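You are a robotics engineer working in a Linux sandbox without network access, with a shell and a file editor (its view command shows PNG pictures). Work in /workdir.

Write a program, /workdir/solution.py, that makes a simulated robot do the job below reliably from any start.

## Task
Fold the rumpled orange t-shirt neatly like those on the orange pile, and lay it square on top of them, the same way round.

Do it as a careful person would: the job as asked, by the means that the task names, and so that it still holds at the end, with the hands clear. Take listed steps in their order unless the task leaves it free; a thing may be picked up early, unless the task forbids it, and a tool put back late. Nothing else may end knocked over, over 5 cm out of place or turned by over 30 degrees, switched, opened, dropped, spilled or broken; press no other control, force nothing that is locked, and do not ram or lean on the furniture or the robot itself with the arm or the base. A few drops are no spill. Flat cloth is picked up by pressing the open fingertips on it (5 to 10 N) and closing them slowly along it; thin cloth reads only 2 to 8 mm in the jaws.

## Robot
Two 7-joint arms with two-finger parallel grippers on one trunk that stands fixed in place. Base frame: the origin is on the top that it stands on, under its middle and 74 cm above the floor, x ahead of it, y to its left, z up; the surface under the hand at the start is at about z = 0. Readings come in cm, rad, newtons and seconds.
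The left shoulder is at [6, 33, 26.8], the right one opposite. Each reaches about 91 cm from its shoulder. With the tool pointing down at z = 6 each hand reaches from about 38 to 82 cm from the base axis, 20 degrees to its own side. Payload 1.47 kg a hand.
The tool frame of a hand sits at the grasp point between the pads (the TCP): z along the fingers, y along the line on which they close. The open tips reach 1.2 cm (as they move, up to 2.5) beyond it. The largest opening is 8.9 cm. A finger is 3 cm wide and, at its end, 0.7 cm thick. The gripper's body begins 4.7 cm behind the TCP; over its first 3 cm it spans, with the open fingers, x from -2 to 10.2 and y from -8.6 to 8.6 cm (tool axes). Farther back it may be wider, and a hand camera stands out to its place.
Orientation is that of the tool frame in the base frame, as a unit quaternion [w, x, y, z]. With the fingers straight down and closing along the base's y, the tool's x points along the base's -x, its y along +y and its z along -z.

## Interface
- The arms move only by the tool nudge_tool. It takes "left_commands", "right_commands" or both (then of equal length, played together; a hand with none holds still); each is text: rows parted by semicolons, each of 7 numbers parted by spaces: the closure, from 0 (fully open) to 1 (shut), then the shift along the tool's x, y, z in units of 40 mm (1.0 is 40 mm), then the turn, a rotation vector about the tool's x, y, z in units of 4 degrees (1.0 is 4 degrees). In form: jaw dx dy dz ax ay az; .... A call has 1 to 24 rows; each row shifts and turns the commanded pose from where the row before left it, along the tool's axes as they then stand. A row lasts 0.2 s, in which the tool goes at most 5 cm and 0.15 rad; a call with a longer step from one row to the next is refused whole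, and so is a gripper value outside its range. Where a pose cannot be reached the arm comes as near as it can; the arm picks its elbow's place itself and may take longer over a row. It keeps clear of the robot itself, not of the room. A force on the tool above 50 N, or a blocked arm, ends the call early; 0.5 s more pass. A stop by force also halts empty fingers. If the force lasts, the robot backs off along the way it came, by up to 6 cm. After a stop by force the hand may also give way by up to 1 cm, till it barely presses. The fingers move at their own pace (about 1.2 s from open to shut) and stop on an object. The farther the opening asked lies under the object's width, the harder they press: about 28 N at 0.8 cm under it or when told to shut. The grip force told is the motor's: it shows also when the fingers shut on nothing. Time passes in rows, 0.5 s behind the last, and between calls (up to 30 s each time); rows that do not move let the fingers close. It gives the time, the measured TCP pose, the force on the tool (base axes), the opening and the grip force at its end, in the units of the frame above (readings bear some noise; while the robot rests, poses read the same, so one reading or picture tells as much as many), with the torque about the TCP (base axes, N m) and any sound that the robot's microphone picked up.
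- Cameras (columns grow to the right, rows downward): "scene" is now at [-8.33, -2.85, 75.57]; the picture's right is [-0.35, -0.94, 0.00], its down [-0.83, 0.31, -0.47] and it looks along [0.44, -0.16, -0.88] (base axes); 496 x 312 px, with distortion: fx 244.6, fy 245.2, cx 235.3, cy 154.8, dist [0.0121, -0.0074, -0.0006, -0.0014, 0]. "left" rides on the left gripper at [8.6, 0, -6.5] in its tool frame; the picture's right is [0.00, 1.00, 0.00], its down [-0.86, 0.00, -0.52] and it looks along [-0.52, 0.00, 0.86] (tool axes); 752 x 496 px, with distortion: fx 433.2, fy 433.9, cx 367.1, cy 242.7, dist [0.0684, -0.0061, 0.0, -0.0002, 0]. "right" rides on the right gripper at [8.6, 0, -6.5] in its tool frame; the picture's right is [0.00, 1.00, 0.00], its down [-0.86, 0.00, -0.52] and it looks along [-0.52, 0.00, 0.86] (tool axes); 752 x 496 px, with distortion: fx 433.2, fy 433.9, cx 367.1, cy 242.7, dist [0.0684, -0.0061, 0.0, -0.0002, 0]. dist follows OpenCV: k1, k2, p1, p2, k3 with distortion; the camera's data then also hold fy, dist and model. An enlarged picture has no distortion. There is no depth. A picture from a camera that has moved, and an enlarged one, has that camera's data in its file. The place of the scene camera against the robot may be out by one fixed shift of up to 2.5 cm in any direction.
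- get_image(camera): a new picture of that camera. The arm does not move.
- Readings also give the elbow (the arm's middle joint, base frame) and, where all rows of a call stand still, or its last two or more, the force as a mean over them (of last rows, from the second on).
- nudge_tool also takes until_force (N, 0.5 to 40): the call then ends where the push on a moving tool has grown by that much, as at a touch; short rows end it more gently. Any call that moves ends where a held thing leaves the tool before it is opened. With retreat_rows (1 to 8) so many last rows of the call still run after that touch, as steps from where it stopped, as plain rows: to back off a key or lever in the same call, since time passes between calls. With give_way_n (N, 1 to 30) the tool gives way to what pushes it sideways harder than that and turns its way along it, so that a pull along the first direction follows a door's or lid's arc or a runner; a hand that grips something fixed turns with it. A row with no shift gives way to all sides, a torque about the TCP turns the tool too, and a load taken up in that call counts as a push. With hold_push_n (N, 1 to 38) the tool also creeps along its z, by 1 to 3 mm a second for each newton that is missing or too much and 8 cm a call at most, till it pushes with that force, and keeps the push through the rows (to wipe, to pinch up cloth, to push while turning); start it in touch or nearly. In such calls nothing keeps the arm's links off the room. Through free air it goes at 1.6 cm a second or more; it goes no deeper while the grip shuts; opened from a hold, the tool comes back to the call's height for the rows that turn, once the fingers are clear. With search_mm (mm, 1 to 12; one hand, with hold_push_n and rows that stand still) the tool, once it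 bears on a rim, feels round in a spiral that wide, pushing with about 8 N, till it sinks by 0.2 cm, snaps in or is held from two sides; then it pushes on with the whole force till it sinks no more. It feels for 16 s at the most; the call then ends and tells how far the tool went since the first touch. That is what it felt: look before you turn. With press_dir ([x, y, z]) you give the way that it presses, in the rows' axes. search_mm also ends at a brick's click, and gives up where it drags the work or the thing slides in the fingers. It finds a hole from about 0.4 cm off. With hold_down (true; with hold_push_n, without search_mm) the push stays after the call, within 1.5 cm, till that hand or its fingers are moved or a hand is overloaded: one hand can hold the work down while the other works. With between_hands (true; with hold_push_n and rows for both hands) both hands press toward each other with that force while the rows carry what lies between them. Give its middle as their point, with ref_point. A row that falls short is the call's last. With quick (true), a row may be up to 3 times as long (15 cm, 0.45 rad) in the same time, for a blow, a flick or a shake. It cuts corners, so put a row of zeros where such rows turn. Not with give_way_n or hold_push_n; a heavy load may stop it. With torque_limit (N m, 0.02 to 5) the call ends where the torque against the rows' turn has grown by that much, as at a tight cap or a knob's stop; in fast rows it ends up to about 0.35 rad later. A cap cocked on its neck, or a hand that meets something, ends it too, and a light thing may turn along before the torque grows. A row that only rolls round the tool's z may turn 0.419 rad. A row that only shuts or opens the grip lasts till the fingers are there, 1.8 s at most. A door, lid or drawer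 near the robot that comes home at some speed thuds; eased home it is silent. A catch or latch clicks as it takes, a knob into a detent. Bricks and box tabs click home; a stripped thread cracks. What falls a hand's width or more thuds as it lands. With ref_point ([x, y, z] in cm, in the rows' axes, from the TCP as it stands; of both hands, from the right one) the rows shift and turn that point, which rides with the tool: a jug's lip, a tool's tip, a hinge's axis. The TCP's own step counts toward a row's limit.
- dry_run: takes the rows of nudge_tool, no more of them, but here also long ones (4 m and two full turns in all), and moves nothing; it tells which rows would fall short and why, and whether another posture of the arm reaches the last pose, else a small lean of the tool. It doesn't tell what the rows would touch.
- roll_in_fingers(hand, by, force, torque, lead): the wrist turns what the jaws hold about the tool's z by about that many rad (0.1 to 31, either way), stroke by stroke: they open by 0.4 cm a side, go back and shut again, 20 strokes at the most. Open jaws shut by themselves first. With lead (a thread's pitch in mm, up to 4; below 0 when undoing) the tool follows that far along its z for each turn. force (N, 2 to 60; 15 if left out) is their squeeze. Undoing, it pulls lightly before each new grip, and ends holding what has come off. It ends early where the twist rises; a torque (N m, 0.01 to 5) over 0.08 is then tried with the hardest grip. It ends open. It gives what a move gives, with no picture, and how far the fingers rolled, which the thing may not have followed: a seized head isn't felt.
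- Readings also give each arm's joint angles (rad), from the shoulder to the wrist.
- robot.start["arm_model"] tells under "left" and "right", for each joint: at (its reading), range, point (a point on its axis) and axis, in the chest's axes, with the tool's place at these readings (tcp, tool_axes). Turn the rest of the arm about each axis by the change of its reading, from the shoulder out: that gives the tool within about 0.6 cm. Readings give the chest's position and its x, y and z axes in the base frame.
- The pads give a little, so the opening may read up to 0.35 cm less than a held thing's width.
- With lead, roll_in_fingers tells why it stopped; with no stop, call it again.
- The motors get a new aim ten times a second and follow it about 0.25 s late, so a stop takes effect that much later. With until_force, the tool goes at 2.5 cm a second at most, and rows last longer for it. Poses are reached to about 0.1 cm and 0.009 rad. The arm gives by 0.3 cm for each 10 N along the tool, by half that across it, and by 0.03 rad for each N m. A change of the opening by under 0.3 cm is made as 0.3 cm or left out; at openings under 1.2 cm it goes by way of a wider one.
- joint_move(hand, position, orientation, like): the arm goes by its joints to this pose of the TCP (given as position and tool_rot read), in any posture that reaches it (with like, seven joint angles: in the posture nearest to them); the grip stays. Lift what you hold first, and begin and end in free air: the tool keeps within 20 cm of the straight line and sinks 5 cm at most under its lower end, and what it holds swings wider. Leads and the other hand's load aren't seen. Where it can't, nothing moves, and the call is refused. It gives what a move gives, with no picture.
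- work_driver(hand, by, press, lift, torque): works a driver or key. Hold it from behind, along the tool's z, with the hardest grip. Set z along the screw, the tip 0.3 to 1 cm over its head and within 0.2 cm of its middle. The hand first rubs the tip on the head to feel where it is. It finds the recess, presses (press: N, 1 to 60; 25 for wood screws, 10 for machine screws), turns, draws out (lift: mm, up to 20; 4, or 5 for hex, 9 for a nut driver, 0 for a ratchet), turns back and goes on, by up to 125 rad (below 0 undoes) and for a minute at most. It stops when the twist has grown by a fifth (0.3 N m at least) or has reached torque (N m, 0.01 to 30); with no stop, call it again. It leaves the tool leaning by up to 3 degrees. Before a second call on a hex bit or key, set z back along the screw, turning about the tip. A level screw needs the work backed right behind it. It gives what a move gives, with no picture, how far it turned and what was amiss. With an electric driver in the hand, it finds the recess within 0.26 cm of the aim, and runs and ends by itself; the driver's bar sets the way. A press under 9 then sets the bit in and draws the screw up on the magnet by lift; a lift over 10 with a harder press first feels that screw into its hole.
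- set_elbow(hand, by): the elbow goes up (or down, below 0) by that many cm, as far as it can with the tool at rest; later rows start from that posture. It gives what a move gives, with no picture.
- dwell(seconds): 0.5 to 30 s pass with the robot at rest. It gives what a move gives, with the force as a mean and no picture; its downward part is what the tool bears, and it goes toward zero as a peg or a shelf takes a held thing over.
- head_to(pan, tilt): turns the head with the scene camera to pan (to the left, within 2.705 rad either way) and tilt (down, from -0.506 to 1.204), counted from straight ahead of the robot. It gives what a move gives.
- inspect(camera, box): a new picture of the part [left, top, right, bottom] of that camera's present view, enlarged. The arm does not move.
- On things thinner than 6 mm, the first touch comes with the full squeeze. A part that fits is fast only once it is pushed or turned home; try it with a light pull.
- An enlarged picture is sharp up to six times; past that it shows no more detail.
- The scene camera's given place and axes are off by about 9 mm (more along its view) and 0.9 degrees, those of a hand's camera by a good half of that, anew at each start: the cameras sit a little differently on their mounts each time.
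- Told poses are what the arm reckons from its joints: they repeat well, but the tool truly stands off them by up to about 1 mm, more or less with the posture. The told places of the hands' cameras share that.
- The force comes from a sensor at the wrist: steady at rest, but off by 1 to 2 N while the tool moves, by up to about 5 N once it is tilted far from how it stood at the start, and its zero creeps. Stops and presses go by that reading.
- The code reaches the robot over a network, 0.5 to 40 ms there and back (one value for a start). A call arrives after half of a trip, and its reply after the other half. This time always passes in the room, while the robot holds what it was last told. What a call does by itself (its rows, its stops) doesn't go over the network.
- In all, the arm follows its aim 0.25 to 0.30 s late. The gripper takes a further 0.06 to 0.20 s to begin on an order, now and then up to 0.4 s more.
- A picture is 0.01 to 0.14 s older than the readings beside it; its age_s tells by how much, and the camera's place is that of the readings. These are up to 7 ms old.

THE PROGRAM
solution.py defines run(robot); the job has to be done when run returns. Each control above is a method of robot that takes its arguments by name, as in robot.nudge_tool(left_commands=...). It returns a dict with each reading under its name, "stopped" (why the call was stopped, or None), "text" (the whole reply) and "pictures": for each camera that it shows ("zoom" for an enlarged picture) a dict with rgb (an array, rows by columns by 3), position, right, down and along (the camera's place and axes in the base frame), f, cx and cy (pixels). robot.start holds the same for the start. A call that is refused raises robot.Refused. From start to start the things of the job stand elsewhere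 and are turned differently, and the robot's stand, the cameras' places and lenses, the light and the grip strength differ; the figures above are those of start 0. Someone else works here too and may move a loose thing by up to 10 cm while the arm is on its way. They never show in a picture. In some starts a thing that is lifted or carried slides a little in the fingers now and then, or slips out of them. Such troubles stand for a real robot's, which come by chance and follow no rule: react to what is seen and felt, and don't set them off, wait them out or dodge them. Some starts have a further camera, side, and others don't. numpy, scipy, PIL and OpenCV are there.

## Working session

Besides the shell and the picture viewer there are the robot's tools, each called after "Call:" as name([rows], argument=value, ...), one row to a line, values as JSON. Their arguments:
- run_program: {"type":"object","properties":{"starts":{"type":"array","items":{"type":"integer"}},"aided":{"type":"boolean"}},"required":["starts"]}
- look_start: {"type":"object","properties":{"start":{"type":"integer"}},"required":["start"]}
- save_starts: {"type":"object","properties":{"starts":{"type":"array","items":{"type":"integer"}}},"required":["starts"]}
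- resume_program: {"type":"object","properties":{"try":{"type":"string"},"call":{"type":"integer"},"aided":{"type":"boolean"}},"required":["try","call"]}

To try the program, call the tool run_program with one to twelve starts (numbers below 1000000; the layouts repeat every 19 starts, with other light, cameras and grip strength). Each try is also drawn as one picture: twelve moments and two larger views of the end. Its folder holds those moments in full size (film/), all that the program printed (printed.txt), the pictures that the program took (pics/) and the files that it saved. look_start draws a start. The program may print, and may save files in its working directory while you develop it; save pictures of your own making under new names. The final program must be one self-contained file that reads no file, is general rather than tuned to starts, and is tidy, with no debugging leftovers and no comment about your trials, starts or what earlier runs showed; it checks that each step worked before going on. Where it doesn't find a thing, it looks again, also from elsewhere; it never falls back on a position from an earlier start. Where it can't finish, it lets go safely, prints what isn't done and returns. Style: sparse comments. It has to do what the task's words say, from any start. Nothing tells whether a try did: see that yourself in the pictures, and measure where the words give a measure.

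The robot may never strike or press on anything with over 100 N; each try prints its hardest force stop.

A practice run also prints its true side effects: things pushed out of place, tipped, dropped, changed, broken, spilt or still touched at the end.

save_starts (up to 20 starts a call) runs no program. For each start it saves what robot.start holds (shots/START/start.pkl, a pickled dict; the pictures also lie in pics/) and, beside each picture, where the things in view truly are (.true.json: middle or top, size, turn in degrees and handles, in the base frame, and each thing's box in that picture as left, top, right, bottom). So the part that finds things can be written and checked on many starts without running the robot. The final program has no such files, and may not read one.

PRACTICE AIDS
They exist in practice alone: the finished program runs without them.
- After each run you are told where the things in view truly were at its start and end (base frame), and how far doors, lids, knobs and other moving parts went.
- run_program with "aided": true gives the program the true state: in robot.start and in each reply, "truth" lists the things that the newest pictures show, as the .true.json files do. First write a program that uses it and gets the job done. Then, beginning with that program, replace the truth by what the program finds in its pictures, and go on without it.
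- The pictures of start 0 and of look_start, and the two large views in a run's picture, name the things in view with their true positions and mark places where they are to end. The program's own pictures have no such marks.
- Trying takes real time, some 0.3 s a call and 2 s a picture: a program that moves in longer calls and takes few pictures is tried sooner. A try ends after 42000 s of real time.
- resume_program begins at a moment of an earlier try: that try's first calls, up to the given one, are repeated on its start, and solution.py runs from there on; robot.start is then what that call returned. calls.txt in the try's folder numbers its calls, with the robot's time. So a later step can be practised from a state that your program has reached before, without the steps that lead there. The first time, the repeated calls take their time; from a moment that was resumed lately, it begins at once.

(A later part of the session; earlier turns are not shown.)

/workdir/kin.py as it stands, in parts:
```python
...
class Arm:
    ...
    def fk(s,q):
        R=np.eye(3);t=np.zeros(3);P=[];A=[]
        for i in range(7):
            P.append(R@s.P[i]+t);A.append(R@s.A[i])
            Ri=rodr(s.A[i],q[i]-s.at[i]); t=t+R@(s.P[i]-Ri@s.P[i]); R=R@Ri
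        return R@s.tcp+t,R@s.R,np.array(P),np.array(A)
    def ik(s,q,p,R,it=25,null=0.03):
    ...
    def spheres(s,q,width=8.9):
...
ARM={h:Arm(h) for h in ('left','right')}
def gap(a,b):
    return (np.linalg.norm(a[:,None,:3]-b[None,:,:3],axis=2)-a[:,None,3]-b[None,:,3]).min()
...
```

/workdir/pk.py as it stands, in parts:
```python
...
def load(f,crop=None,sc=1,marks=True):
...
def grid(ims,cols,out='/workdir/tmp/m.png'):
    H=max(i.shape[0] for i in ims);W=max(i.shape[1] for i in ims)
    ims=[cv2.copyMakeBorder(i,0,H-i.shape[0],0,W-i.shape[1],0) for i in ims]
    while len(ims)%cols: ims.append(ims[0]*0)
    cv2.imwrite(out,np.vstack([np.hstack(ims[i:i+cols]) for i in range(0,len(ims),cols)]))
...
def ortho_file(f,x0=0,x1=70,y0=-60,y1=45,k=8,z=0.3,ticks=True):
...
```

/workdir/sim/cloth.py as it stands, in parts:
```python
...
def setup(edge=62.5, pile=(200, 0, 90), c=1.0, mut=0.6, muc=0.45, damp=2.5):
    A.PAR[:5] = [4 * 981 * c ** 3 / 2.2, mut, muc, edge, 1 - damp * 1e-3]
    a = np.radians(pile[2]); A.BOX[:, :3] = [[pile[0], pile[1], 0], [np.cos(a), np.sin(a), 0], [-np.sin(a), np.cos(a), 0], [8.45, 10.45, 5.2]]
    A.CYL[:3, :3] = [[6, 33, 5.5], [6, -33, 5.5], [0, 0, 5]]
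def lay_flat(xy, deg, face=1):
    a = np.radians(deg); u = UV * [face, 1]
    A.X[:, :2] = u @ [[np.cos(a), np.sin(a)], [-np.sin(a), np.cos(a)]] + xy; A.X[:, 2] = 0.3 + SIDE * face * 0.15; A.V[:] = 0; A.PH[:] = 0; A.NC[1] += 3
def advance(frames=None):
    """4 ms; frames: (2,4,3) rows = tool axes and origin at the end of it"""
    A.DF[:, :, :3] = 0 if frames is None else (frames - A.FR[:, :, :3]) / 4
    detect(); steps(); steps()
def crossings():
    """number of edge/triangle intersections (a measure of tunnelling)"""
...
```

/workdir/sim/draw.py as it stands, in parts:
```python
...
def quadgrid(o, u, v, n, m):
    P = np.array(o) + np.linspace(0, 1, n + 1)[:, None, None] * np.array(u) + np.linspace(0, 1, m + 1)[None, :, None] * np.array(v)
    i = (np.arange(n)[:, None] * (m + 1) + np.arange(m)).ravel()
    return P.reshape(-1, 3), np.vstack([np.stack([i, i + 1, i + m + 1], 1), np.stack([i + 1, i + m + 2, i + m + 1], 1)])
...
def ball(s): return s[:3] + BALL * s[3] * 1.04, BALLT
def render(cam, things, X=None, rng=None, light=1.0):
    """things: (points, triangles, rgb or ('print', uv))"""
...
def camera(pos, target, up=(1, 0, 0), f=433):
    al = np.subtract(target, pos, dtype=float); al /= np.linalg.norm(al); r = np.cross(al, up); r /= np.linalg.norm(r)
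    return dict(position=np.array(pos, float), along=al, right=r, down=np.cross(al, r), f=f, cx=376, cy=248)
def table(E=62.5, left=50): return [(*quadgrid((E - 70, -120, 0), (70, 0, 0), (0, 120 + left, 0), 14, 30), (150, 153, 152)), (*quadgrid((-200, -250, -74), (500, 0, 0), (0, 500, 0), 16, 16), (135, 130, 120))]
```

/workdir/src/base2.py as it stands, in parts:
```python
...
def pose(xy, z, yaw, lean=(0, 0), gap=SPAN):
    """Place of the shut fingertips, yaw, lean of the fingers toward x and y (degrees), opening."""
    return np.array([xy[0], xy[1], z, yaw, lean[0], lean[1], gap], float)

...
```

```bash
cd /workdir; cat kin.py; cat mock0.py; cat pk.py; cat tmp/t.py; ls runs runs/008* | head -80
```

```text
import numpy as np, pickle
from scipy.spatial.transform import Rotation as Rot
_m = pickle.load(open('/workdir/shots/1/start.pkl','rb'))['arm_model']
def rodr(a, t):
    K = np.array([[0,-a[2],a[1]],[a[2],0,-a[0]],[-a[1],a[0],0]])
    return np.eye(3)+np.sin(t)*K+(1-np.cos(t))*K@K
class Arm:
    def __init__(s, h):
        m=_m[h]; s.h=h
        s.at=np.array(m['at']); s.lo,s.hi=np.array(m['range']).T
        s.P=np.array(m['point'])+[0,0,26.8]; s.A=np.array(m['axis']); s.A/=np.linalg.norm(s.A,axis=1)[:,None]
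        s.tcp=np.array(m['tcp'])+[0,0,26.8]; s.R=Rot.from_matrix(np.array(m['tool_axes']).T).as_matrix()
    def fk(s,q):
        R=np.eye(3);t=np.zeros(3);P=[];A=[]
        for i in range(7):
            P.append(R@s.P[i]+t);A.append(R@s.A[i])
            Ri=rodr(s.A[i],q[i]-s.at[i]); t=t+R@(s.P[i]-Ri@s.P[i]); R=R@Ri
        return R@s.tcp+t,R@s.R,np.array(P),np.array(A)
    def ik(s,q,p,R,it=25,null=0.03):
        q=np.array(q,float)
        for k in range(it):
            x,S,P,A=s.fk(q)
            e=np.r_[(p-x)/30,Rot.from_matrix(R@S.T).as_rotvec()]
            if np.abs(e).max()<3e-4 and k>1: break
            J=np.vstack([np.cross(A,x-P).T/30,A.T])
            w=np.ones(7)
            for _ in range(2):
                Jw=J*w
                Ji=Jw.T@np.linalg.inv(Jw@Jw.T+1e-3*np.eye(6))
                dq=w*(Ji@e)
                if k<2:
                    g=np.zeros(7); g[2]=-q[2]*null
                    g+=0.3*(np.clip(s.lo+0.25-q,0,1)-np.clip(q-s.hi+0.25,0,1))
                    dq+=w*((np.eye(7)-Ji@Jw)@g)
                bad=(q+dq>s.hi-0.03)&(dq>0)|(q+dq<s.lo+0.03)&(dq<0)
                if not bad.any(): break
                w[bad]=0.01
            dq*=min(1,0.4/np.abs(dq).max())
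            q=np.clip(q+dq,s.lo+0.03,s.hi-0.03)
        x,S,_,_=s.fk(q)
        return q,np.linalg.norm(p-x),Rot.from_matrix(R@S.T).magnitude()
    def spheres(s,q,width=8.9):
        x,R,P,A=s.fk(q)
        out=[]
        def seg(a,b,r,n):
            for t in np.linspace(0,1,n): out.append([*(a+(b-a)*t),r])
        base=P[0]*[1,1,0]
        seg(base+[0,0,7],P[0],7,4)
        seg(P[0]-A[1]*7,P[0]+A[1]*7,6.5,2)
        seg(P[0],P[2],6.2,5)
        seg(P[3]-A[3]*5,P[3]+A[3]*5,6,2)
        a5=A[4]*np.sign(A[4]@(P[4]-P[3]))
        seg(P[4]-a5*30,P[4],5.2,6)
        seg(P[4]-A[5]*4,P[4]+A[5]*4,5,2)
        seg(x-R[:,2]*25,x-R[:,2]*9,4.6,5)
        out.append([*(x+R@[7.5,0,-8]),3.3]); out.append([*(x+R@[4.5,0,-11]),3.0])
        for sg in (-1,1):
            out.append([*(x+R@[0,sg*(3+width*0.38),-5]),2.2]); out.append([*(x+R@[0,sg*(width/2+0.5),0]),1.2])
        return np.array(out)
ARM={h:Arm(h) for h in ('left','right')}
def gap(a,b):
    return (np.linalg.norm(a[:,None,:3]-b[None,:,:3],axis=2)-a[:,None,3]-b[None,:,3]).min()
if __name__=='__main__':
    np.set_printoptions(precision=2,suppress=True)
    for h,q in (('left',[0.164,0.508,-0.543,2.464,1.412,2.41,-2.932]),('right',[-1.536,-0.681,0.866,1.127,0.752,2.347,2.92])):
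        x,R,P,A=ARM[h].fk(q); print(x)
    for h in ARM:
        x,R,P,A=ARM[h].fk(np.array([0,0,0,np.pi/2,0,np.pi/2,0])); print(x,R,P,A,sep='\n')
import numpy as np, pickle, json, sys, glob
from scipy.spatial.transform import Rotation as Rot
from kin import ARM, gap
class Refused(Exception): pass
class Mock:
    Refused=Refused
    def __init__(s, start):
        s.start=pickle.load(open(f'/workdir/shots/{start}/start.pkl','rb'))
        s.truth=[t for f in glob.glob(f'/workdir/shots/{start}/pics/*.true.json') for t in json.load(open(f))['things']]
        s.start['truth']=s.truth
        s.q={h:np.array(s.start[h+'_joint angles']) for h in ARM}; s.w={h:8.88 for h in ARM}; s.t=0; s.hook=None
    def read(s):
        o={'stopped':None,'text':'','t':s.t,'pictures':{},'truth':s.truth}
        for h in ARM:
            x,R,P,A=ARM[h].fk(s.q[h]); q=Rot.from_matrix(R).as_quat()
            o.update({h+'_position':list(x),h+'_tool_rot':[q[3],*q[:3]],h+'_wrist_force':[0,0,0],h+'_gripper_width':round(s.w[h],2),h+'_joint angles':list(s.q[h])})
        return o
    def nudge_tool(s,left_commands=None,right_commands=None,quick=False,**kw):
        rows={h:np.array([[float(v) for v in r.split()] for r in c.split(';')]) for h,c in (('left',left_commands),('right',right_commands)) if c}
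        n={len(v) for v in rows.values()}; assert len(n)==1; n=n.pop(); assert n<=24
        cmd={h:ARM[h].fk(s.q[h])[:2] for h in rows}
        worst={}; mg=99
        for i in range(n):
            for h,v in rows.items():
                r=v[i]; k=3 if quick else 1
                assert np.linalg.norm(r[1:4])*4<=5*k and np.radians(np.linalg.norm(r[4:])*4)<=0.15*k,(r,quick)
                p,R=cmd[h]; p=p+R@r[1:4]*4; R=R@Rot.from_rotvec(r[4:]*4,degrees=True).as_matrix(); cmd[h]=(p,R)
                q0=s.q[h]
                s.q[h],e,a=ARM[h].ik(s.q[h],p,R); s.w[h]=8.88*(1-r[0])
                if e>0.5 or a>0.05: worst[h]=(i,round(e,1),round(a,2),np.round(s.q[h],2))
                if np.abs(q0-s.q[h]).max()>0.6: print('   jump',h,i,np.round(q0-s.q[h],2))
            S={h:ARM[h].spheres(s.q[h],s.w[h]) for h in ARM}
            mg=min(mg,gap(S['left'],S['right']))
            for h in ARM:
                z=(S[h][4:-4,2]-S[h][4:-4,3]).min()
                if z<1: print('   table',h,i,z)
        if worst: print('   SHORT',worst)
        if mg<3: print('   ARMS near',mg)
        s.t+=0.2*n+0.5
        if s.hook: s.hook(s)
        return s.read()
    def get_image(s,camera):
        o=s.read(); o['pictures']={camera:s.start['pictures'][camera]}; return o
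import sys,cv2,numpy as np,pickle,os
def project(pic,P):
    P=np.atleast_2d(np.array(P,float))-pic['position']
    c=np.stack([P@pic['right'],P@pic['down'],P@pic['along']],1)
    x,y=c[:,0]/c[:,2],c[:,1]/c[:,2]; r2=x*x+y*y
    k=pic.get('dist',np.zeros(5)); f=1+k[0]*r2+k[1]*r2*r2
    return np.stack([pic['f']*(x*f+2*k[2]*x*y+k[3]*(r2+2*x*x))+pic['cx'],pic.get('fy',pic['f'])*(y*f+k[2]*(r2+2*y*y)+2*k[3]*x*y)+pic['cy']],1)
def load(f,crop=None,sc=1,marks=True):
    d=pickle.load(open(f,'rb')); pic=d['pic']; im=pic['rgb'][:,:,::-1].copy()
    t=next((t for t in d.get('truth') or [] if t['name']=='orange t-shirt'),None)
    uv=project(pic,t['own_corners']+[t['neck']]) if t and marks else []
    if crop: im=im[crop[1]:crop[3],crop[0]:crop[2]]; uv=[p-crop[:2] for p in uv]
    im=cv2.resize(im,None,fx=sc,fy=sc,interpolation=cv2.INTER_AREA if sc<1 else cv2.INTER_CUBIC)
    for p,c in zip(uv,[(255,0,0),(255,0,0),(0,255,0),(0,255,0),(255,255,0)]):
        if np.abs(p).max()<5000: cv2.circle(im,tuple(int(v*sc) for v in p),4,c,1)
    cv2.putText(im,f.split('start')[-1][:-4],(4,16),0,0.55,(0,255,255),2)
    return im
def grid(ims,cols,out='/workdir/tmp/m.png'):
    H=max(i.shape[0] for i in ims);W=max(i.shape[1] for i in ims)
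    ims=[cv2.copyMakeBorder(i,0,H-i.shape[0],0,W-i.shape[1],0) for i in ims]
    while len(ims)%cols: ims.append(ims[0]*0)
    cv2.imwrite(out,np.vstack([np.hstack(ims[i:i+cols]) for i in range(0,len(ims),cols)]))
def ortho(pic,x0=0,x1=70,y0=-60,y1=45,k=8,z=0.3):
    X,Y=np.meshgrid(np.arange(x1,x0,-1/k),np.arange(y1,y0,-1/k),indexing='ij')
    uv=project(pic,np.stack([X.ravel(),Y.ravel(),np.full(X.size,z)],1)).reshape(*X.shape,2).astype(np.float32)
    im=cv2.remap(pic['rgb'][:,:,::-1].copy(),uv[...,0],uv[...,1],cv2.INTER_CUBIC)
    return im
def ortho_file(f,x0=0,x1=70,y0=-60,y1=45,k=8,z=0.3,ticks=True):
    d=pickle.load(open(f,'rb')); im=ortho(d['pic'],x0,x1,y0,y1,k,z)
    px=lambda p:(int((y1-p[1])*k),int((x1-p[0])*k))
    if ticks:
        for x in range(-20,80,10):
            for y in range(-70,60,10): cv2.drawMarker(im,px((x,y)),(255,255,255),cv2.MARKER_CROSS,5,1)
    t=next((t for t in d.get('truth') or [] if t['name']=='orange t-shirt'),None)
    if t:
        for p,c in zip(t['own_corners']+[t['neck']],[(255,0,0),(255,0,0),(0,255,0),(0,255,0),(255,255,0)]): cv2.circle(im,px(p),4,c,1)
    cv2.putText(im,f.split('start')[-1][:-4],(4,16),0,0.55,(0,255,255),2)
    return im
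import sys; sys.path.insert(0,'/workdir')
import numpy as np, mock0, solution
solution.log=lambda *a: print(*[str(x)[:200] for x in a]) if not str(a[0]).startswith('     hem') else None
look=solution.Bot.look
def flat(H,tilt):
    up=solution.way(90+tilt); s=solution.way(tilt); hem=np.array(H)+s*15.3
    P=[hem-s*15.3,hem+s*15.3,hem+up*33-s*22.5,hem+up*33+s*22.5]
    return dict(own_corners=[[*p,0] for p in P],neck=[*(hem+up*39),0],centre=[*(hem+up*21),0],lies_open=0.8)
def L(b,h,name=None):
    t=next(t for t in b.r.truth if t['name']=='orange t-shirt')
    if name=='l1_r':
        t.update(own_corners=[[37,-28,0],[45,-26,0],[30,-10,0],[49,-4,0]],neck=[38,9,0],centre=[40,-10,1])
    if name in('l2_r','l3_r'):
        t.update(flat([23,-31],5))
        if name=='l2_r' and s in (10,15): t.update(own_corners=[[56,7,0],[56,-23,0],[22,14,0],[22,-30,0]],neck=[20,-8,0],centre=[38,-8,1])
        if name=='l2_r' and s==99: t.update(own_corners=[[22,7,0],[22,-23,0],[56,14,0],[56,-30,0]],neck=[60,-8,0],centre=[42,-8,1])
    return look(b,h,None)
solution.Bot.look=L
for s in (4,5,6,8,10,15):
    m=mock0.Mock(s); m.truth=[t for t in m.truth if t['name']!='orange t-shirt']+[next(t for t in m.truth if t['name']=='orange t-shirt')]; m.start['truth']=m.truth
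    solution.run(m)
runs:
002_start1
003_start0
004_start0
004_start2
005_start1
005_start11
005_start12
005_start14
005_start18
005_start3
005_start6
005_start7
006_start14
007_start10
007_start15
007_start4
007_start5
007_start6
007_start8
008_start10
008_start15
008_start4
008_start5
008_start6
008_start8

runs/008_start10:
calls.txt
film
film.png
l1_l.pkl
l1_r.pkl
l2_held_left.pkl
l2_held_right.pkl
l2_l.pkl
l2_r.pkl
l3_held_left.pkl
l3_held_right.pkl
l3_l.pkl
l3_r.pkl
log.txt
pics
printed.txt
s0_l.pkl
s0_r.pkl
solution.py

runs/008_start15:
calls.txt
film
film.png
l1_l.pkl
l1_r.pkl
l2_held_left.pkl
l2_held_right.pkl
l2_l.pkl
l2_r.pkl
l3_held_left.pkl
l3_held_right.pkl
l3_l.pkl
l3_r.pkl
log.txt
pics
printed.txt
s0_l.pkl
s0_r.pkl
solution.py

runs/008_start4:
calls.txt
film
film.png
l1_l.pkl
l1_r.pkl
l2_held_left.pkl
l2_held_right.pkl
l2_l.pkl
l2_r.pkl
l3_held_left.pkl
```

View /workdir/start0/pics/000_left.png

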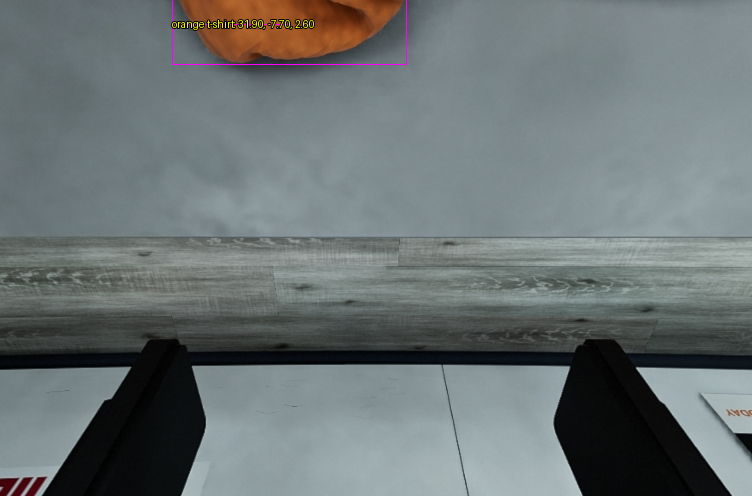

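```bash
cd /workdir; python3 -c "
import pk
ims=[]
for s,t in ((10,'s0_r'),(10,'l1_r'),(10,'l2_r'),(10,'l3_r'),(4,'l1_r'),(5,'l1_r'),(6,'l1_r'),(8,'l1_r')):
    ims.append(pk.ortho_file(f'runs/008_start{s}/{t}.pkl',5,70,-45,45,5.5))
pk.grid(ims,4)"; cat runs/008_start10/log.txt | cut -c1-220; cat runs/008_start10/calls.txt | cut -c1-120 | head -60
```

```text
variant 4
pinch t=8.5 real=219 l: [ 40.   28.   40.1 150.2   9.8 -10. ] F[0.1, -0.4, 0.0] w8.88 r: [ 30.5  -7.8   0.5 165.6   0.2   0.4] F[-0.1, -0.5, 8.2] w0.43
     hem [[31.3, 3.4, 0.1], [33.4, -3.0, 0.1]] sleeves [[34.7, -6.9, 0.5], [28.3, 11.4, 0.1]] neck [30.3, -7.8, 0.2] open 0.24 top 6.6
l1 t=18.0 real=594 l: [ 44.   20.   44.  150.   13.9 -14. ] F[0.1, -0.1, 0.0] w8.88 r: [ 46.2 -18.   48.  180.3  17.8   0.1] F[0.9, 0.1, -0.3] w8.83
     hem [[36.4, -23.1, 0.9], [39.8, -22.8, 0.5]] sleeves [[49.6, -6.7, 0.1], [27.5, -10.0, 0.1]] neck [37.5, 9.0, 0.8] open 0.38 top 7.5
p2 t=25.4 real=728 l: [50.3 -6.8  0.3 89.8 -0.3  0.2] F[-0.9, 0.4, 5.4] w0.36 r: [ 26.8 -10.2   0.3 287.1  -0.1  -0.2] F[0.6, 0.1, 2.7] w0.28
     hem [[36.4, -23.2, 0.8], [39.9, -22.8, 0.5]] sleeves [[50.4, -7.0, 0.7], [26.8, -10.2, 0.1]] neck [37.6, 8.6, 0.9] open 0.39 top 7.6
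l2 up t=27.7 real=789 l: [41.9  7.2 45.7 90.4  0.2 -0.1] F[0.1, -0.3, -0.5] w0.36 r: [ 41.9 -31.2  45.7 269.8  -0.1   0.1] F[0.1, 0.4, -0.6] w0.28
     hem [[42.2, -25.1, 12.7], [43.6, 4.8, 13.4]] sleeves [[41.9, 6.9, 46.1], [41.9, -31.2, 45.5]] neck [37.7, -7.5, 39.7] open 0.19 top 47.5
  stopped: stopped in row 3 (left hand): the force on the tool changed by as much as was asked; the commanded pose now lies on the row's line, as far along as the tool got
l2 taut t=30.0 real=843 l: [41.9 10.3 45.8 89.8 -0.3 -0.2] F[0.1, -2.7, -0.4] w0.36 r: [ 42.  -34.3  45.9 269.7  -0.1   0.1] F[-0.2, 2.7, -0.6] w0.28
     hem [[42.3, -25.5, 15.7], [42.1, 3.8, 15.0]] sleeves [[41.9, 10.0, 46.2], [41.9, -34.4, 45.7]] neck [35.9, -9.3, 43.9] open 0.19 top 47.5
width 44.599860988474
l2 t=38.3 real=1129 l: [ 44.1  20.   44.  150.3  13.8 -13.9] F[0.1, -0.5, -0.1] w8.88 r: [ 46.5 -18.2  47.9 179.9  17.4  -0.2] F[0.9, 0.1, 0.0] w8.83
     hem [[54.2, -20.6, 1.0], [54.0, 10.3, 1.4]] sleeves [[23.8, 14.7, 2.3], [23.1, -28.2, 0.1]] neck [16.1, -4.3, 0.2] open 0.9 top 3.3
p3 t=49.1 real=1686 l: [ 23.6  15.4   0.4 180.1   0.3  -0.3] F[0.3, -1.8, 6.1] w0.8 r: [ 54.3 -20.4   0.3 180.   -0.2   0.1] F[-0.9, 1.2, 5.6] w0.28
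     hem [[54.6, -20.4, 0.5], [54.0, 8.6, 1.4]] sleeves [[24.3, 15.2, 1.3], [22.8, -27.3, 0.1]] neck [15.5, -3.5, 0.2] open 0.87 top 2.8
l3 up t=51.4 real=1773 l: [42.  10.5 45.6 89.7 -0.2  0.4] F[0.0, -0.3, -0.4] w0.43 r: [ 41.7 -34.4  45.7  90.3   0.3  -0.5] F[0.5, 0.5, -0.3] w0.28
     hem [[41.6, -34.6, 45.9], [43.7, -13.0, 23.9]] sleeves [[41.9, 9.6, 46.4], [40.1, -19.3, 15.5]] neck [41.8, 3.9, 25.7] open 0.18 top 48.0
  stopped: stopped in row 3 (right hand): the force on the tool changed by as much as was asked; the commanded pose now lies on the row's line, as far along as the tool got
l3 taut t=53.9 real=1847 l: [42.  14.1 45.8 90.  -0.2  0. ] F[0.1, -2.4, -0.3] w0.48 r: [ 41.9 -38.2  45.9  90.    0.1  -0.2] F[-0.2, 3.0, -0.4] w0.28
     hem [[41.8, -38.3, 46.1], [44.4, -13.3, 28.9]] sleeves [[42.0, 13.3, 46.6], [39.1, -19.5, 19.2]] neck [41.4, 3.9, 27.7] open 0.17 top 48.2
width 52.27058655822625
l3 t=62.5 real=2089 l: [ 43.9  20.   44.1 150.   14.  -14. ] F[0.3, -0.4, -0.3] w8.88 r: [ 46.2 -18.   48.  179.9  17.8   0.1] F[0.8, -0.2, 0.2] w8.88
     hem [[20.5, -27.0, 0.9], [31.6, 0.3, 1.5]] sleeves [[5.7, 17.6, 2.0], [43.2, -4.6, 0.3]] neck [28.3, 17.0, 0.2] open 0.64 top 4.5
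1 2.8 s nudge_tool
2 2.8 s get_image
3 2.8 s get_image
4 4.6 s nudge_tool
5 8.5 s nudge_tool
6 11.9 s nudge_tool
7 15.9 s nudge_tool
8 18.0 s nudge_tool
9 18.0 s get_image
10 18.0 s get_image
11 20.7 s nudge_tool
12 25.4 s nudge_tool
13 27.7 s nudge_tool
14 30.0 s nudge_tool
15 30.0 s get_image
16 30.0 s get_image
17 36.1 s nudge_tool
18 38.3 s nudge_tool
19 38.3 s get_image
20 38.3 s get_image
21 40.3 s nudge_tool
22 49.1 s nudge_tool
23 51.4 s nudge_tool
24 53.9 s nudge_tool
25 53.9 s get_image
26 53.9 s get_image
27 60.4 s nudge_tool
28 62.5 s nudge_tool
29 62.5 s get_image
30 62.5 s get_image
```

View /workdir/tmp/m.png

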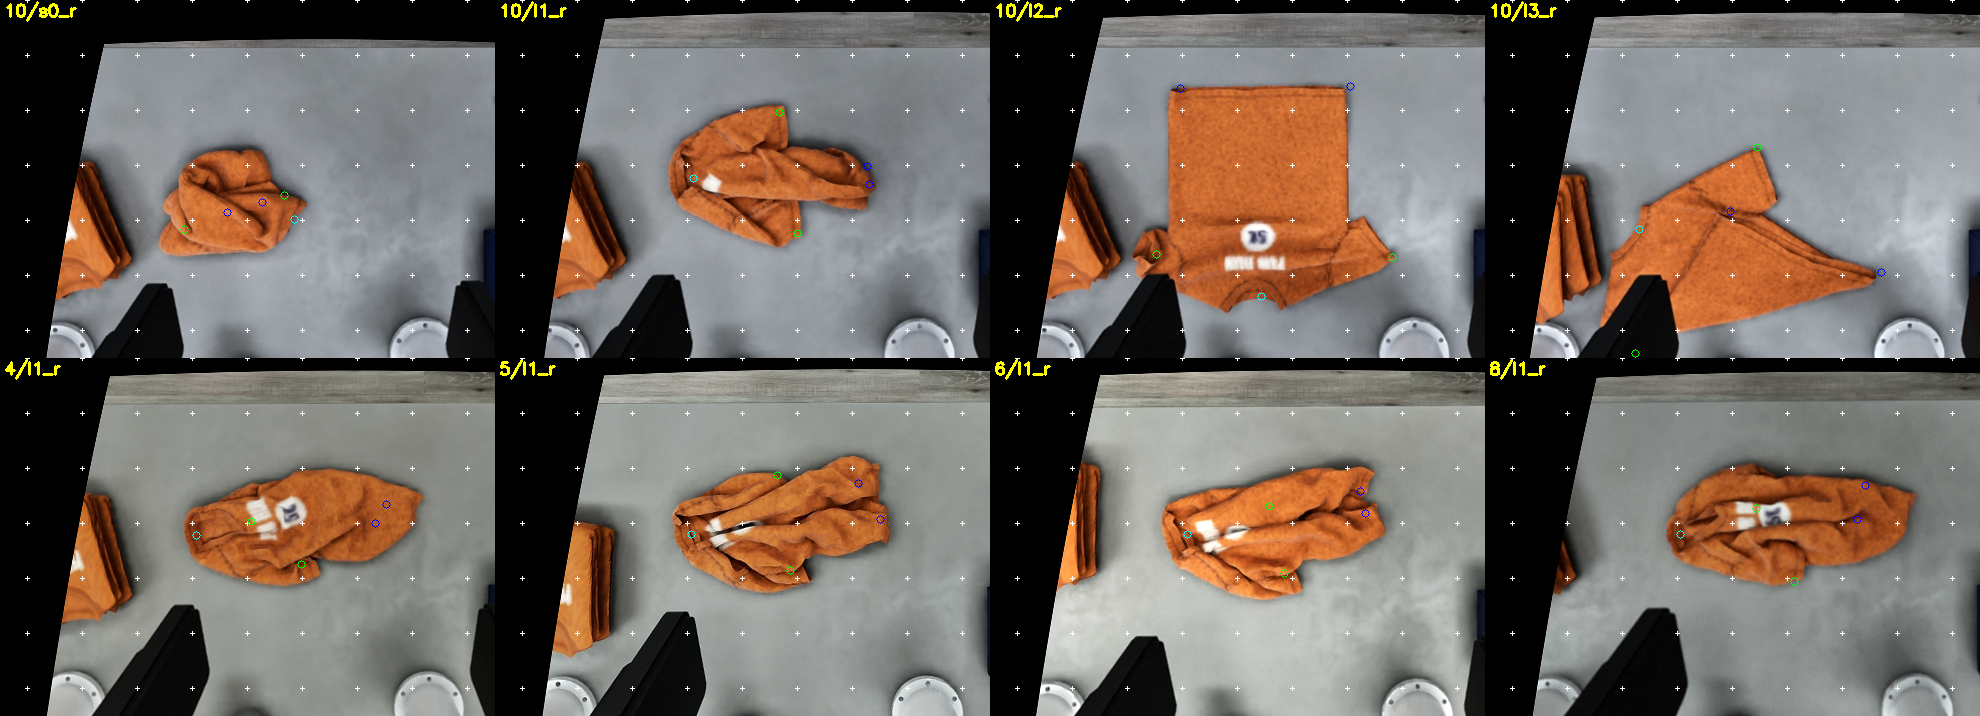

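```bash
cd /workdir; python3 -c "
import json,glob,numpy as np
E={14:47.5,12:52.5,18:52.5,0:57.5,1:57.5,3:57.5,9:57.5,16:57.5}
for s in range(19):
    T=[t for f in glob.glob(f'shots/{s}/pics/*.true.json') for t in json.load(open(f))['things']]
    P=[t for t in T if t['name']=='folded orange t-shirt']
    H=[t for t in T if t['name']=='orange t-shirt']
    if not P: print(s,'nopile'); continue
    p=max(P,key=lambda t:t['centre'][2]); c=np.array(p['centre'][:2]); a=np.radians(p['yaw']-90); n=np.array([np.cos(a),np.sin(a)]); m=np.array([-n[1],n[0]])
    cs=[c+n*u*11.45+m*v*9.45 for u in(-1,1) for v in(-1,1)]
    print(s,'E',E.get(s,62.5),'pile',c,round(p['yaw']-90),'nearR/nearL/farR/farL',[np.round(x).astype(int).tolist() for x in cs],'heap',H[0]['centre'][:2] if H else None)
print(P[0]); print(sorted({t['name'] for t in T}))
"; ls runs/005_start14 runs/005_start3
```

```text
0 E 57.5 pile [24.9 16.7] -6 nearR/nearL/farR/farL [[13, 8], [15, 27], [35, 6], [37, 25]] heap [31.9, -7.7]
1 E 57.5 pile [29.9 30.6] 28 nearR/nearL/farR/farL [[24, 17], [15, 34], [44, 28], [36, 44]] heap [28.0, -10.4]
2 E 62.5 pile [35.3 20.6] 17 nearR/nearL/farR/farL [[27, 8], [22, 26], [49, 15], [43, 33]] heap [35.4, -19.3]
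3 E 57.5 pile [26.8 16.4] 2 nearR/nearL/farR/farL [[16, 7], [15, 25], [39, 7], [38, 26]] heap [30.1, -12.2]
4 E 62.5 pile [33.6 31.8] 13 nearR/nearL/farR/farL [[25, 20], [20, 38], [47, 25], [43, 44]] heap [31.0, 2.2]
5 E 62.5 pile [29.8 32.1] -3 nearR/nearL/farR/farL [[18, 23], [19, 42], [41, 22], [42, 41]] heap [33.4, -6.4]
6 E 62.5 pile [41.6 32.7] -2 nearR/nearL/farR/farL [[30, 24], [30, 43], [53, 23], [53, 42]] heap [41.5, -6.3]
7 E 62.5 pile [35.1 19.3] -13 nearR/nearL/farR/farL [[22, 13], [26, 31], [44, 8], [48, 26]] heap [44.5, -19.7]
8 E 62.5 pile [37.  38.8] 16 nearR/nearL/farR/farL [[29, 27], [23, 45], [51, 33], [45, 51]] heap [34.1, -6.3]
9 E 57.5 pile [32.5 28.2] 15 nearR/nearL/farR/farL [[24, 16], [19, 34], [46, 22], [41, 40]] heap [29.0, -10.4]
10 E 62.5 pile [29.3 31. ] 21 nearR/nearL/farR/farL [[22, 18], [15, 36], [43, 26], [37, 44]] heap [32.9, 2.6]
11 E 62.5 pile [47.4 26.6] -1 nearR/nearL/farR/farL [[36, 17], [36, 36], [59, 17], [59, 36]] heap [30.6, -7.1]
12 E 52.5 pile [31.1 19.7] 0 nearR/nearL/farR/farL [[20, 10], [20, 29], [43, 10], [43, 29]] heap [22.1, -15.4]
13 E 62.5 pile [32.1 26.1] -16 nearR/nearL/farR/farL [[18, 20], [24, 38], [41, 14], [46, 32]] heap [30.8, 1.0]
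14 E 47.5 pile [28.4 18.4] -1 nearR/nearL/farR/farL [[17, 9], [17, 28], [40, 9], [40, 28]] heap [18.7, -12.9]
15 E 62.5 pile [35.8 34.4] 4 nearR/nearL/farR/farL [[25, 24], [24, 43], [48, 26], [47, 45]] heap [34.6, 3.3]
16 E 57.5 pile [27.5 22. ] -21 nearR/nearL/farR/farL [[13, 17], [20, 35], [35, 9], [42, 27]] heap [28.2, -11.3]
17 E 62.5 pile [35.1 16.9] 19 nearR/nearL/farR/farL [[27, 4], [21, 22], [49, 12], [43, 30]] heap [34.3, -9.6]
18 E 52.5 pile [31.3 24.2] 32 nearR/nearL/farR/farL [[27, 10], [17, 26], [46, 22], [36, 38]] heap None
{'name': 'folded orange t-shirt', 'centre': [31.3, 24.2, 5.2], 'size': [18.9, 22.9, 2.1], 'yaw': 122.0, 'tilt': 0, 'foot_top_z': [4.2, 6.2]}
['blue plug', 'folded orange t-shirt', 'green plug']
runs/005_start14:
a.pkl
b.pkl
c.pkl
calls.txt
d.pkl
e.pkl
f.pkl
film
film.png
pics
printed.txt
solution.py

runs/005_start3:
a.pkl
b.pkl
c.pkl
calls.txt
d.pkl
e.pkl
f.pkl
film
film.png
pics
printed.txt
solution.py
```

```bash
cd /workdir
cat > sim/mock.py <<'E'
import sys, os, json, glob, pickle, time
sys.path[:0] = ['/workdir', '/workdir/sim']
import numpy as np, cv2
from scipy.spatial.transform import Rotation as Rot
import cloth as C, draw as D
from kin import ARM, gap
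A = C.A; H = ('left', 'right')
EDGE = {14: 47.5, 12: 52.5, 18: 52.5, 0: 57.5, 1: 57.5, 3: 57.5, 9: 57.5, 16: 57.5}
CABLE = {**dict.fromkeys((1, 9, 16), -51), **dict.fromkeys((0, 2, 7, 12, 17, 18), -56), 3: -61, 14: -61}
class Refused(Exception): pass
def tipoff(g): return np.interp(g, [0, 2.7, 4.5, 6.5, 8.88], [2.43, 2.5, 2.36, 2.0, 1.22])
def fine_points():
    w = np.array([[1, 0, 0], [0, 1, 0], [0, 0, 1], [.34, .33, .33], [.5, .5, 0], [0, .5, .5], [.5, 0, .5]])
    return np.einsum('wk,tkd->twd', w, A.X[C.TRI][..., :3]).reshape(-1, 3)
def make_heap(seed):
    f = f'/workdir/sim/heaps/{seed}.npy'
    if os.path.exists(f): return np.load(f)
    rng = np.random.default_rng(seed); C.setup(500, c=1.25); C.lay_flat([120, 0], rng.uniform(0, 360), rng.choice([-1, 1]))
    for i in range(50): C.advance()
    fr = np.zeros((2, 4, 3)); fr[:, :3] = np.eye(3)
    for k in range(rng.integers(1, 3)):
        p = A.X[rng.integers(C.N), :3].copy(); m = np.linalg.norm(A.X[:, :3] - p, axis=1) < 1.7
        fr[0, 3] = p; A.FR[:, :, :3] = fr; A.PH[m] = 1; A.PL[m, :3] = A.X[m, :3] - p; A.PK[m] = 0.8; ph = rng.uniform(0, 6.3)
        for g, T in ((np.r_[120, 0, 50 - 20 * k], 1.2), (np.r_[120, 0, 50 - 20 * k], .4), (np.r_[120 + 5 * np.cos(ph), 5 * np.sin(ph), 25], .7), (np.r_[120 - 4 * np.sin(ph), 4 * np.cos(ph), 7], .7)):
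            a = fr[0, 3].copy(); n = int(T / .004)
            for i in range(n): fr[0, 3] = a + (g - a) * (i + 1) / n; C.advance(fr)
        A.PH[:] = 0
        for i in range(200): C.advance()
    X = A.X[:, :3].copy(); X[:, :2] -= X[:, :2].mean(0); os.makedirs('/workdir/sim/heaps', exist_ok=True); np.save(f, X)
    return X

class Mock:
    Refused = Refused
    def __init__(s, start, flat=None, heap=None, c=1.25, mut=0.6, muc=0.45, slip=0.0, err=1.0, X=None):
        L = s.L = start % 19; s.rng = rng = np.random.default_rng(start)
        s.start = pickle.load(open(f'/workdir/shots/{L}/start.pkl', 'rb'))
        T = [t for f in glob.glob(f'/workdir/shots/{L}/pics/*.true.json') for t in json.load(open(f))['things']]
        s.pile = max((t for t in T if t['name'] == 'folded orange t-shirt'), key=lambda t: t['centre'][2])
        at = next((t['centre'][:2] for t in T if t['name'] == 'orange t-shirt'), (24, -12))
        if flat is None and X is None: X = make_heap(start % 60 if heap is None else heap) + [at[0] + (3 if at[0] < 24 else 0), min(at[1], s.pile['centre'][1] - 27), 0.05]
        s.E = EDGE.get(L, 62.5); s.cable = CABLE.get(L, -46); s.slip = slip
        C.setup(s.E, (*s.pile['centre'][:2], s.pile['yaw']), c=c, mut=mut, muc=muc)
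        if flat is not None: C.lay_flat(*flat)
        else: A.X[:, :3] = X; A.V[:] = 0; A.PH[:] = 0; A.NC[1] += 3
        for i in range(120): C.advance()
        s.q = {h: np.array(s.start[h + '_joint angles']) for h in H}; s.w = {h: 8.88 for h in H}; s.wc = dict(s.w); s.t = 0
        s.pose = {h: list(ARM[h].fk(s.q[h])[:2]) for h in H}; s.aim = {h: list(s.pose[h]) for h in H}
        s.grip = {h: None for h in H}; s.F = {h: np.zeros(3) for h in H}; s.still = 0; s.awake = 0; s.film = []; s.notes = []; s.lost = None
        s.err = {h: (rng.normal(size=3) * 0.28 * err, Rot.from_rotvec(rng.normal(size=3) * 0.29 * err, degrees=True).as_matrix()) for h in H}
        s.things = D.table(s.E, 60)
        a = np.radians(s.pile['yaw'] - 90); R = Rot.from_euler('z', a).as_matrix(); pc = np.r_[s.pile['centre'][:2], 0]
        for k in range(3):
            o = pc + np.r_[rng.normal(size=2) * 0.5 * (k < 2), 1.05 + 2.05 * k]
            s.things.append((*D.box(o, (11.4, 9.4, 1.0), R), D.ORANGE * 0.7))
        P, Tq = D.quadgrid((-11.45, -9.45, 6.2), (22.9, 0, 0), (0, 18.9, 0), 2, 2)
        s.things.append((P @ R.T + pc, Tq, ('print', np.c_[P[:, 1], 30 - P[:, 0]])))
        s.things += [(*D.box((15, s.cable - 12, 11), (14, 8, 11)), (40, 60, 110)), (*D.box((40, s.cable - 10, 0.4), (0.4, 10, 0.4)), (40, 160, 70)), (*D.box((0, 0, 30), (4, 4, 30)), (170, 170, 175))]
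        s.start = {**s.start, **s.read()}; s.start['pictures'] = {h: s.picture(h) for h in H}
    def note(s, *a):
        m = ' '.join(str(x) for x in a)
        if not s.notes or s.notes[-1][1][:14] != m[:14] or s.t - s.notes[-1][0] > 3: s.notes.append((s.t, m)); print('   ! t=%.1f' % s.t, m)
    def floor(s, p):
        a = np.radians(s.pile['yaw'] - 90); d = p[:2] - s.pile['centre'][:2]
        return 6.2 if abs(d @ [np.cos(a), np.sin(a)]) < 11.45 and abs(d @ [-np.sin(a), np.cos(a)]) < 9.45 else 0 if p[0] < s.E else -74
    def tips(s, h):
        p, R = s.pose[h]; g = s.w[h]
        return np.array([p + R @ [x, y * (g / 2 + 0.35), tipoff(g)] for x in (-.9, .9) for y in (-1, 1)])
    def press(s, h):
        if s.pose[h][0][2] > 14: return 0
        f = 0
        for t in s.tips(h):
            base = s.floor(t)
            if t[2] - base < 3:
                n = (np.linalg.norm(A.X[:, :2] - t[:2], axis=1) < 1.5).sum() / 3.2
                f = max(f, (base + 0.1 * n - t[2]) * 25)
        return f
    def read(s):
        o = {'stopped': None, 'text': '', 't': round(s.t, 2), 'pictures': {}}
        for h in H:
            x, R, P, _ = ARM[h].fk(s.q[h]); q = Rot.from_matrix(R).as_quat()
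            o.update({h + '_position': list(x.round(2)), h + '_tool_rot': [q[3], *q[:3]], h + '_wrist_force': [round(float(v), 1) for v in s.F[h] + [0, 0, s.press(h)]], h + '_gripper_width': round(float(s.w[h]), 2),
                      h + '_joint angles': list(s.q[h]), h + '_elbow': list(P[3].round(1))})
        return o
    def capture(s, j, h):
        p, R = s.pose[h]; g = s.w[h]; tz = s.tips(h)[:, 2].min(); X = A.X[:, :3]
        if g < 1.5: return
        q = (X - p) @ R; near = (abs(q[:, 0]) < 1.85) & (abs(q[:, 1]) < g / 2 + 0.6) & (A.PH == 0) & (q[:, 2] > -4.5)
        base = s.floor(p + R[:, 2] * 2.4)
        if near.any() and tz - base < 2.5:
            rank = (X[near, 2][:, None] > X[near, 2]).mean(1) * near.sum() * 2.2 / (3.7 * (np.ptp(q[near, 1]) + 1.4))
            near[np.flatnonzero(near)[base + 0.12 * rank + 0.42 < tz]] = False
        else: near &= q[:, 2] < tipoff(g) + 0.2
        if near.sum() < 1: return
        i = np.flatnonzero(near); u = np.clip(q[i, 1], -g / 2, g / 2); ua, ub = u.min(), u.max(); l = max(ub - ua, 0.3)
        layers = max(2, len(i) * 2.2 / (min(3.7, np.ptp(q[i, 0]) + 1.4) * (l + 1.4)))
        s.grip[h] = dict(i=i, q=q[i], u=u, m=(ua + ub) / 2, l=l, g0=g, w=0.085 * layers * (2 if l > 1.5 else 1.3), up=np.clip(X[i, 2] - max(base, tz - 0.5), 0, 3), air=tz - base > 2.5)
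        A.PH[i] = j + 1; A.PK[i] = 0.6; s.mould(h)
    def mould(s, h):
        G = s.grip[h]; g = s.w[h]; l, m, d = G['l'], G['m'], G['u'] - G['m']; k = 1 - (g - G['w']) / (G['g0'] - G['w'] + 1e-6); k = min(max(k, 0), 1)
        f = min(1, max(g - G['w'], 0) / l); y = d * f + (m * np.clip((g - l) / max(G['g0'] - l, 1e-3), 0, 1)) + np.sign(d) * (0.1 + 0.25 * G['up']) * (1 - f)
        z = G['q'][:, 2] * (1 - k) + k * (2.43 - 0.15 - 0.5 * G['up']) - (l / 2 - abs(d)) * np.sqrt(1 - f * f)
        A.PL[G['i'], :3] = np.c_[G['q'][:, 0], y + (G['q'][:, 1] - G['u']) * (1 - k), z]
    def drop(s, h):
        A.PH[s.grip[h]['i']] = 0; s.grip[h] = None
    def run(s, goal, T):
        """move the aims to goal within T seconds"""
        n = max(1, round(T / 0.02)); a0 = {h: list(s.aim[h]) for h in H}; rv = {h: Rot.from_matrix(goal[h][1] @ a0[h][1].T).as_rotvec() for h in goal}
        for i in range(n):
            s.t += 0.02; fr0 = np.array([np.vstack([s.pose[h][1].T, s.pose[h][0]]) for h in H])
            for j, h in enumerate(H):
                if h in goal: k = (i + 1) / n; s.aim[h] = [a0[h][0] + (goal[h][0] - a0[h][0]) * k, Rot.from_rotvec(rv[h] * k).as_matrix() @ a0[h][1]]
                p, R = s.pose[h]; U, _, V = np.linalg.svd(R + (s.aim[h][1] - R) * 0.17); s.pose[h] = [p + (s.aim[h][0] - p) * 0.17, U @ V]
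                G = s.grip[h]; want = max(s.wc[h], G['w'] if G else 0); dw = np.clip(want - s.w[h], -0.148, 0.148); s.w[h] += dw
                if dw < 0 and not G and s.wc[h] < 3.9 and s.w[h] < 7.5 and (s.press(h) > 0 or s.w[h] < 3.9): s.capture(j, h)
                elif G and dw < 0: s.mould(h)
                elif G and dw > 0 and s.w[h] > G['w'] + 0.5: s.drop(h)
                elif G and s.slip and s.pose[h][0][2] > 12 and s.rng.random() < s.slip * 0.02: s.drop(h); s.lost = h; s.note('SLIP', h)
            if any(s.grip.values()): s.still = 0
            if s.still < 8:
                fr1 = np.array([np.vstack([s.pose[h][1].T, s.pose[h][0]]) for h in H]); A.FR[:, :, :3] = fr0; A.PF[:] = 0; X0 = A.X[:, :3].copy(); s.awake += 0.02
                for k in range(5): C.advance(fr0 + (fr1 - fr0) * (k + 1) / 5)
                for j, h in enumerate(H): s.F[h] += (A.PF[j, :3] / 20 * 0.6 * [3.5, 3.5, 1] - s.F[h]) * 0.2
                s.still = s.still + 1 if np.percentile(np.abs(A.X[:, :3] - X0).max(1), 99) < 0.025 else 0
            else: A.V[:] = 0; s.F = {h: np.zeros(3) for h in H}
            if s.every and round(s.t / 0.02) % round(s.every / 0.02) == 0 and s.still < 8: s.snap()
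    every = 0; view = ((85, -45, 55), (33, -2, 10), (0, 0, 1), 620)
    def snap(s, cam=None, tag=''):
        im = D.render(D.camera(*(cam or s.view)), s.things + s.bodies(cut=True))[:, :, ::-1].copy()
        cv2.putText(im, '%.1f %s' % (s.t, tag), (90, 30), 0, 1, (0, 255, 255), 2); s.film.append(im[:, 80:680]); return s.film[-1]
    def bodies(s, skip=None, cut=False):
        out = []
        for h in H:
            p, R = s.pose[h]; g = s.w[h]
            for y in (-1, 1): out.append((*D.box(p + R @ [0, y * (g / 2 + 0.45), tipoff(g) - 3.2], (1.5, 0.45, 3.2), R), (14, 14, 16)))
            S = ARM[h].spheres(s.q[h], g)
            out += [(*D.ball(b), (225, 225, 228)) for b in (S[:4] if cut else S[:21] if h == skip else S[:-4])]
        return out
    def check(s):
        S = {h: ARM[h].spheres(s.q[h], s.w[h]) for h in H}; g = gap(S['left'], S['right'])
        if g < 1: s.note('ARMS near %.1f' % g)
        for h in H:
            b = S[h][6:]
            if (b[:-4, 2] - b[:-4, 3])[b[:-4, 0] < s.E].min(initial=9) < 0.5: s.note('TABLE', h)
            g = gap(S[h][21:], S[h][:8])
            if g < 0: s.note('SELF', h, '%.1f' % g)
            g = (np.linalg.norm(b[:, :2], axis=1) - b[:, 3] - 5)[b[:, 2] < 85].min()
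            if g < 0: s.note('POST', h, '%.1f' % g)
            if ((b[:, 1] - b[:, 3] < s.cable - 3) & (b[:, 0] - b[:, 3] < 31) & ((b[:, 2] - b[:, 3] < 26) | (b[:, 0] - b[:, 3] < 8))).any(): s.note('BOXES', h)
            if any(s.floor(np.r_[c[:2] + d, 0]) > c[2] - c[3] * 0.7 + 0.3 for c in b[15:-4] for d in np.array([[1, 0], [-1, 0], [0, 1], [0, -1]]) * c[3] * 0.7): s.note('PILE', h)
            if s.press(h) > 35: s.note('PRESS', h, '%.0f' % s.press(h))
    def nudge_tool(s, left_commands=None, right_commands=None, quick=False, until_force=None, **kw):
        assert not kw, kw
        rows = {h: np.array([[float(v) for v in r.split()] for r in c.split(';')]) for h, c in zip(H, (left_commands, right_commands)) if c}
        n = {len(v) for v in rows.values()}; assert len(n) == 1; n = n.pop(); assert n <= 24
        k = 3 if quick else 1
        for v in rows.values():
            if np.linalg.norm(v[:, 1:4], axis=1).max() * 4 > 5 * k or np.radians(np.linalg.norm(v[:, 4:], axis=1).max() * 4) > 0.15 * k or v[:, 0].min() < 0 or v[:, 0].max() > 1: raise Refused(str(v))
        cmd = {h: ARM[h].fk(s.q[h])[:2] for h in rows}; stop = None; s.lost = None; F0 = {h: s.F[h] + [0, 0, s.press(h)] for h in H}
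        for i in range(n):
            T = 0.2; tgt = {}; c0 = dict(cmd)
            for h, v in rows.items():
                r = v[i]; p, R = cmd[h]; cmd[h] = (p + R @ r[1:4] * 4, R @ Rot.from_rotvec(r[4:] * 4, degrees=True).as_matrix()); s.wc[h] = 8.88 * (1 - r[0])
                if until_force: T = max(T, np.linalg.norm(r[1:4]) * 4 / 2.5)
            m = round(T / 0.1) if until_force else 1
            for j in range(m):
                for h in rows:
                    q0 = s.q[h]; s.q[h], e, a = ARM[h].ik(q0, c0[h][0] + (cmd[h][0] - c0[h][0]) * (j + 1) / m, cmd[h][1]); tgt[h] = ARM[h].fk(s.q[h])[:2]
                    if e > 0.6 or a > 0.05: s.note('SHORT', h, '%.1f %.2f' % (e, a), cmd[h][0].round(), s.q[h].round(2))
                    T = max(T, np.abs(q0 - s.q[h]).max() / 2.5)
                s.run(tgt, T / m); s.check()
                if until_force and any(np.linalg.norm(s.F[h] + [0, 0, s.press(h)] - F0[h]) > until_force for h in rows): stop = 'the force on the tool changed by as much as was asked'
                if s.lost: stop = 'the held thing left the tool'
                if max(np.linalg.norm(f) for f in s.F.values()) > 15: s.note('TUG', {h: s.F[h].round() for h in H})
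                if stop: break
            if stop: break
        s.run({}, 0.5)
        return {**s.read(), 'stopped': stop}
    def dwell(s, seconds): s.run({}, seconds); return s.read()
    def picture(s, h):
        p, R = ARM[h].fk(s.q[h])[:2]; old = s.start['pictures'][h]; M = np.array([[0, 1, 0], [-.855, 0, -.518], [-.518, 0, .855]]).T
        cam = lambda o, Q: dict(position=p + R @ o, **dict(zip(('right', 'down', 'along'), (R @ Q).T)), f=old['f'], fy=old['fy'], cx=old['cx'], cy=old['cy'], dist=np.zeros(5))
        o = np.array([8.6, 0, -6.5]); e = s.err[h]
        return {**cam(o, M), 'rgb': D.render(cam(o + e[0], e[1] @ M), s.things + s.bodies(h), rng=s.rng)}
    def get_image(s, camera): return {**s.read(), 'pictures': {camera: s.picture(camera)}}
    def keys(s): return A.X[C.KEY, :3].astype(float)
    def score(s):
        P = fine_points(); a = np.radians(s.pile['yaw'] - 90); R = np.array([[np.cos(a), np.sin(a)], [-np.sin(a), np.cos(a)]]); q = (P[:, :2] - s.pile['centre'][:2]) @ R.T
        lo, hi = q.min(0), q.max(0); neck = (s.keys()[4, :2] - s.pile['centre'][:2]) @ R.T; i = np.argmin(np.linalg.norm(C.UV - [0, 30], axis=1) + 9 * (C.SIDE != 1))
        over = ((np.linalg.norm(A.X[:, :2] - A.X[i, :2], axis=1) < 1.2) & (A.X[:, 2] > A.X[i, 2] + 0.25)).sum()
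        edges = np.r_[lo + [11.45, 9.45], hi - [11.45, 9.45]]; rect = cv2.minAreaRect(q.astype(np.float32))
        im = np.zeros((600, 600), np.uint8)
        for t in ((A.X[C.TRI][..., :2] - s.pile['centre'][:2]) @ R.T * 5 + 300).astype(np.int32): cv2.fillConvexPoly(im, t, 1)
        fill = im.sum() / 25 / ((rect[1][0] + .2) * (rect[1][1] + .2)); top = P[:, 2].max() - 6.2
        ok = abs(edges).max() < 2.5 and abs(hi - lo - [22.9, 18.9]).max() < 2.5 and abs(neck[1]) < 2.5 and neck[0] < -5 and over == 0 and fill > 0.85
        return dict(ok=bool(ok), edges=edges.round(1).tolist(), size=(hi - lo).round(1).tolist(), neck=neck.round(1).tolist(), over=int(over), fill=round(float(fill), 2), top=round(float(top), 1))
E
cd sim; cat > t2.py <<'E'
import time,mock,pk,numpy as np
ims=[]
for s in range(8):
    t=time.time(); m=mock.Mock(s); ims.append(m.snap(((35,-5,100),(35,-5,0),(1,0,0),700))[::2,::2]); print(s,round(time.time()-t,1),mock.C.crossings())
pk.grid(ims,4)
E
python3 t2.py
```

```text
Traceback (most recent call last):
  File "/workdir/sim/t2.py", line 4, in <module>
    t=time.time(); m=mock.Mock(s); ims.append(m.snap(((35,-5,100),(35,-5,0),(1,0,0),700))[::2,::2]); print(s,round(time.time()-t,1),mock.C.crossings())
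                     ~~~~~~~~~^^^
  File "/workdir/sim/mock.py", line 58, in __init__
    s.start = {**s.start, **s.read()}; s.start['pictures'] = {h: s.picture(h) for h in H}
                                                                 ~~~~~~~~~^^^
  File "/workdir/sim/mock.py", line 180, in picture
    p, R = ARM[h].fk(s.q[h])[:2]; old = s.start['pictures'][h]; M = np.array([[0, 1, 0], [-.855, 0, -.518], [-.518, 0, .855]]).T
                                        ~~~~~~~~~~~~~~~~~~~^^^
KeyError: 'left'
```

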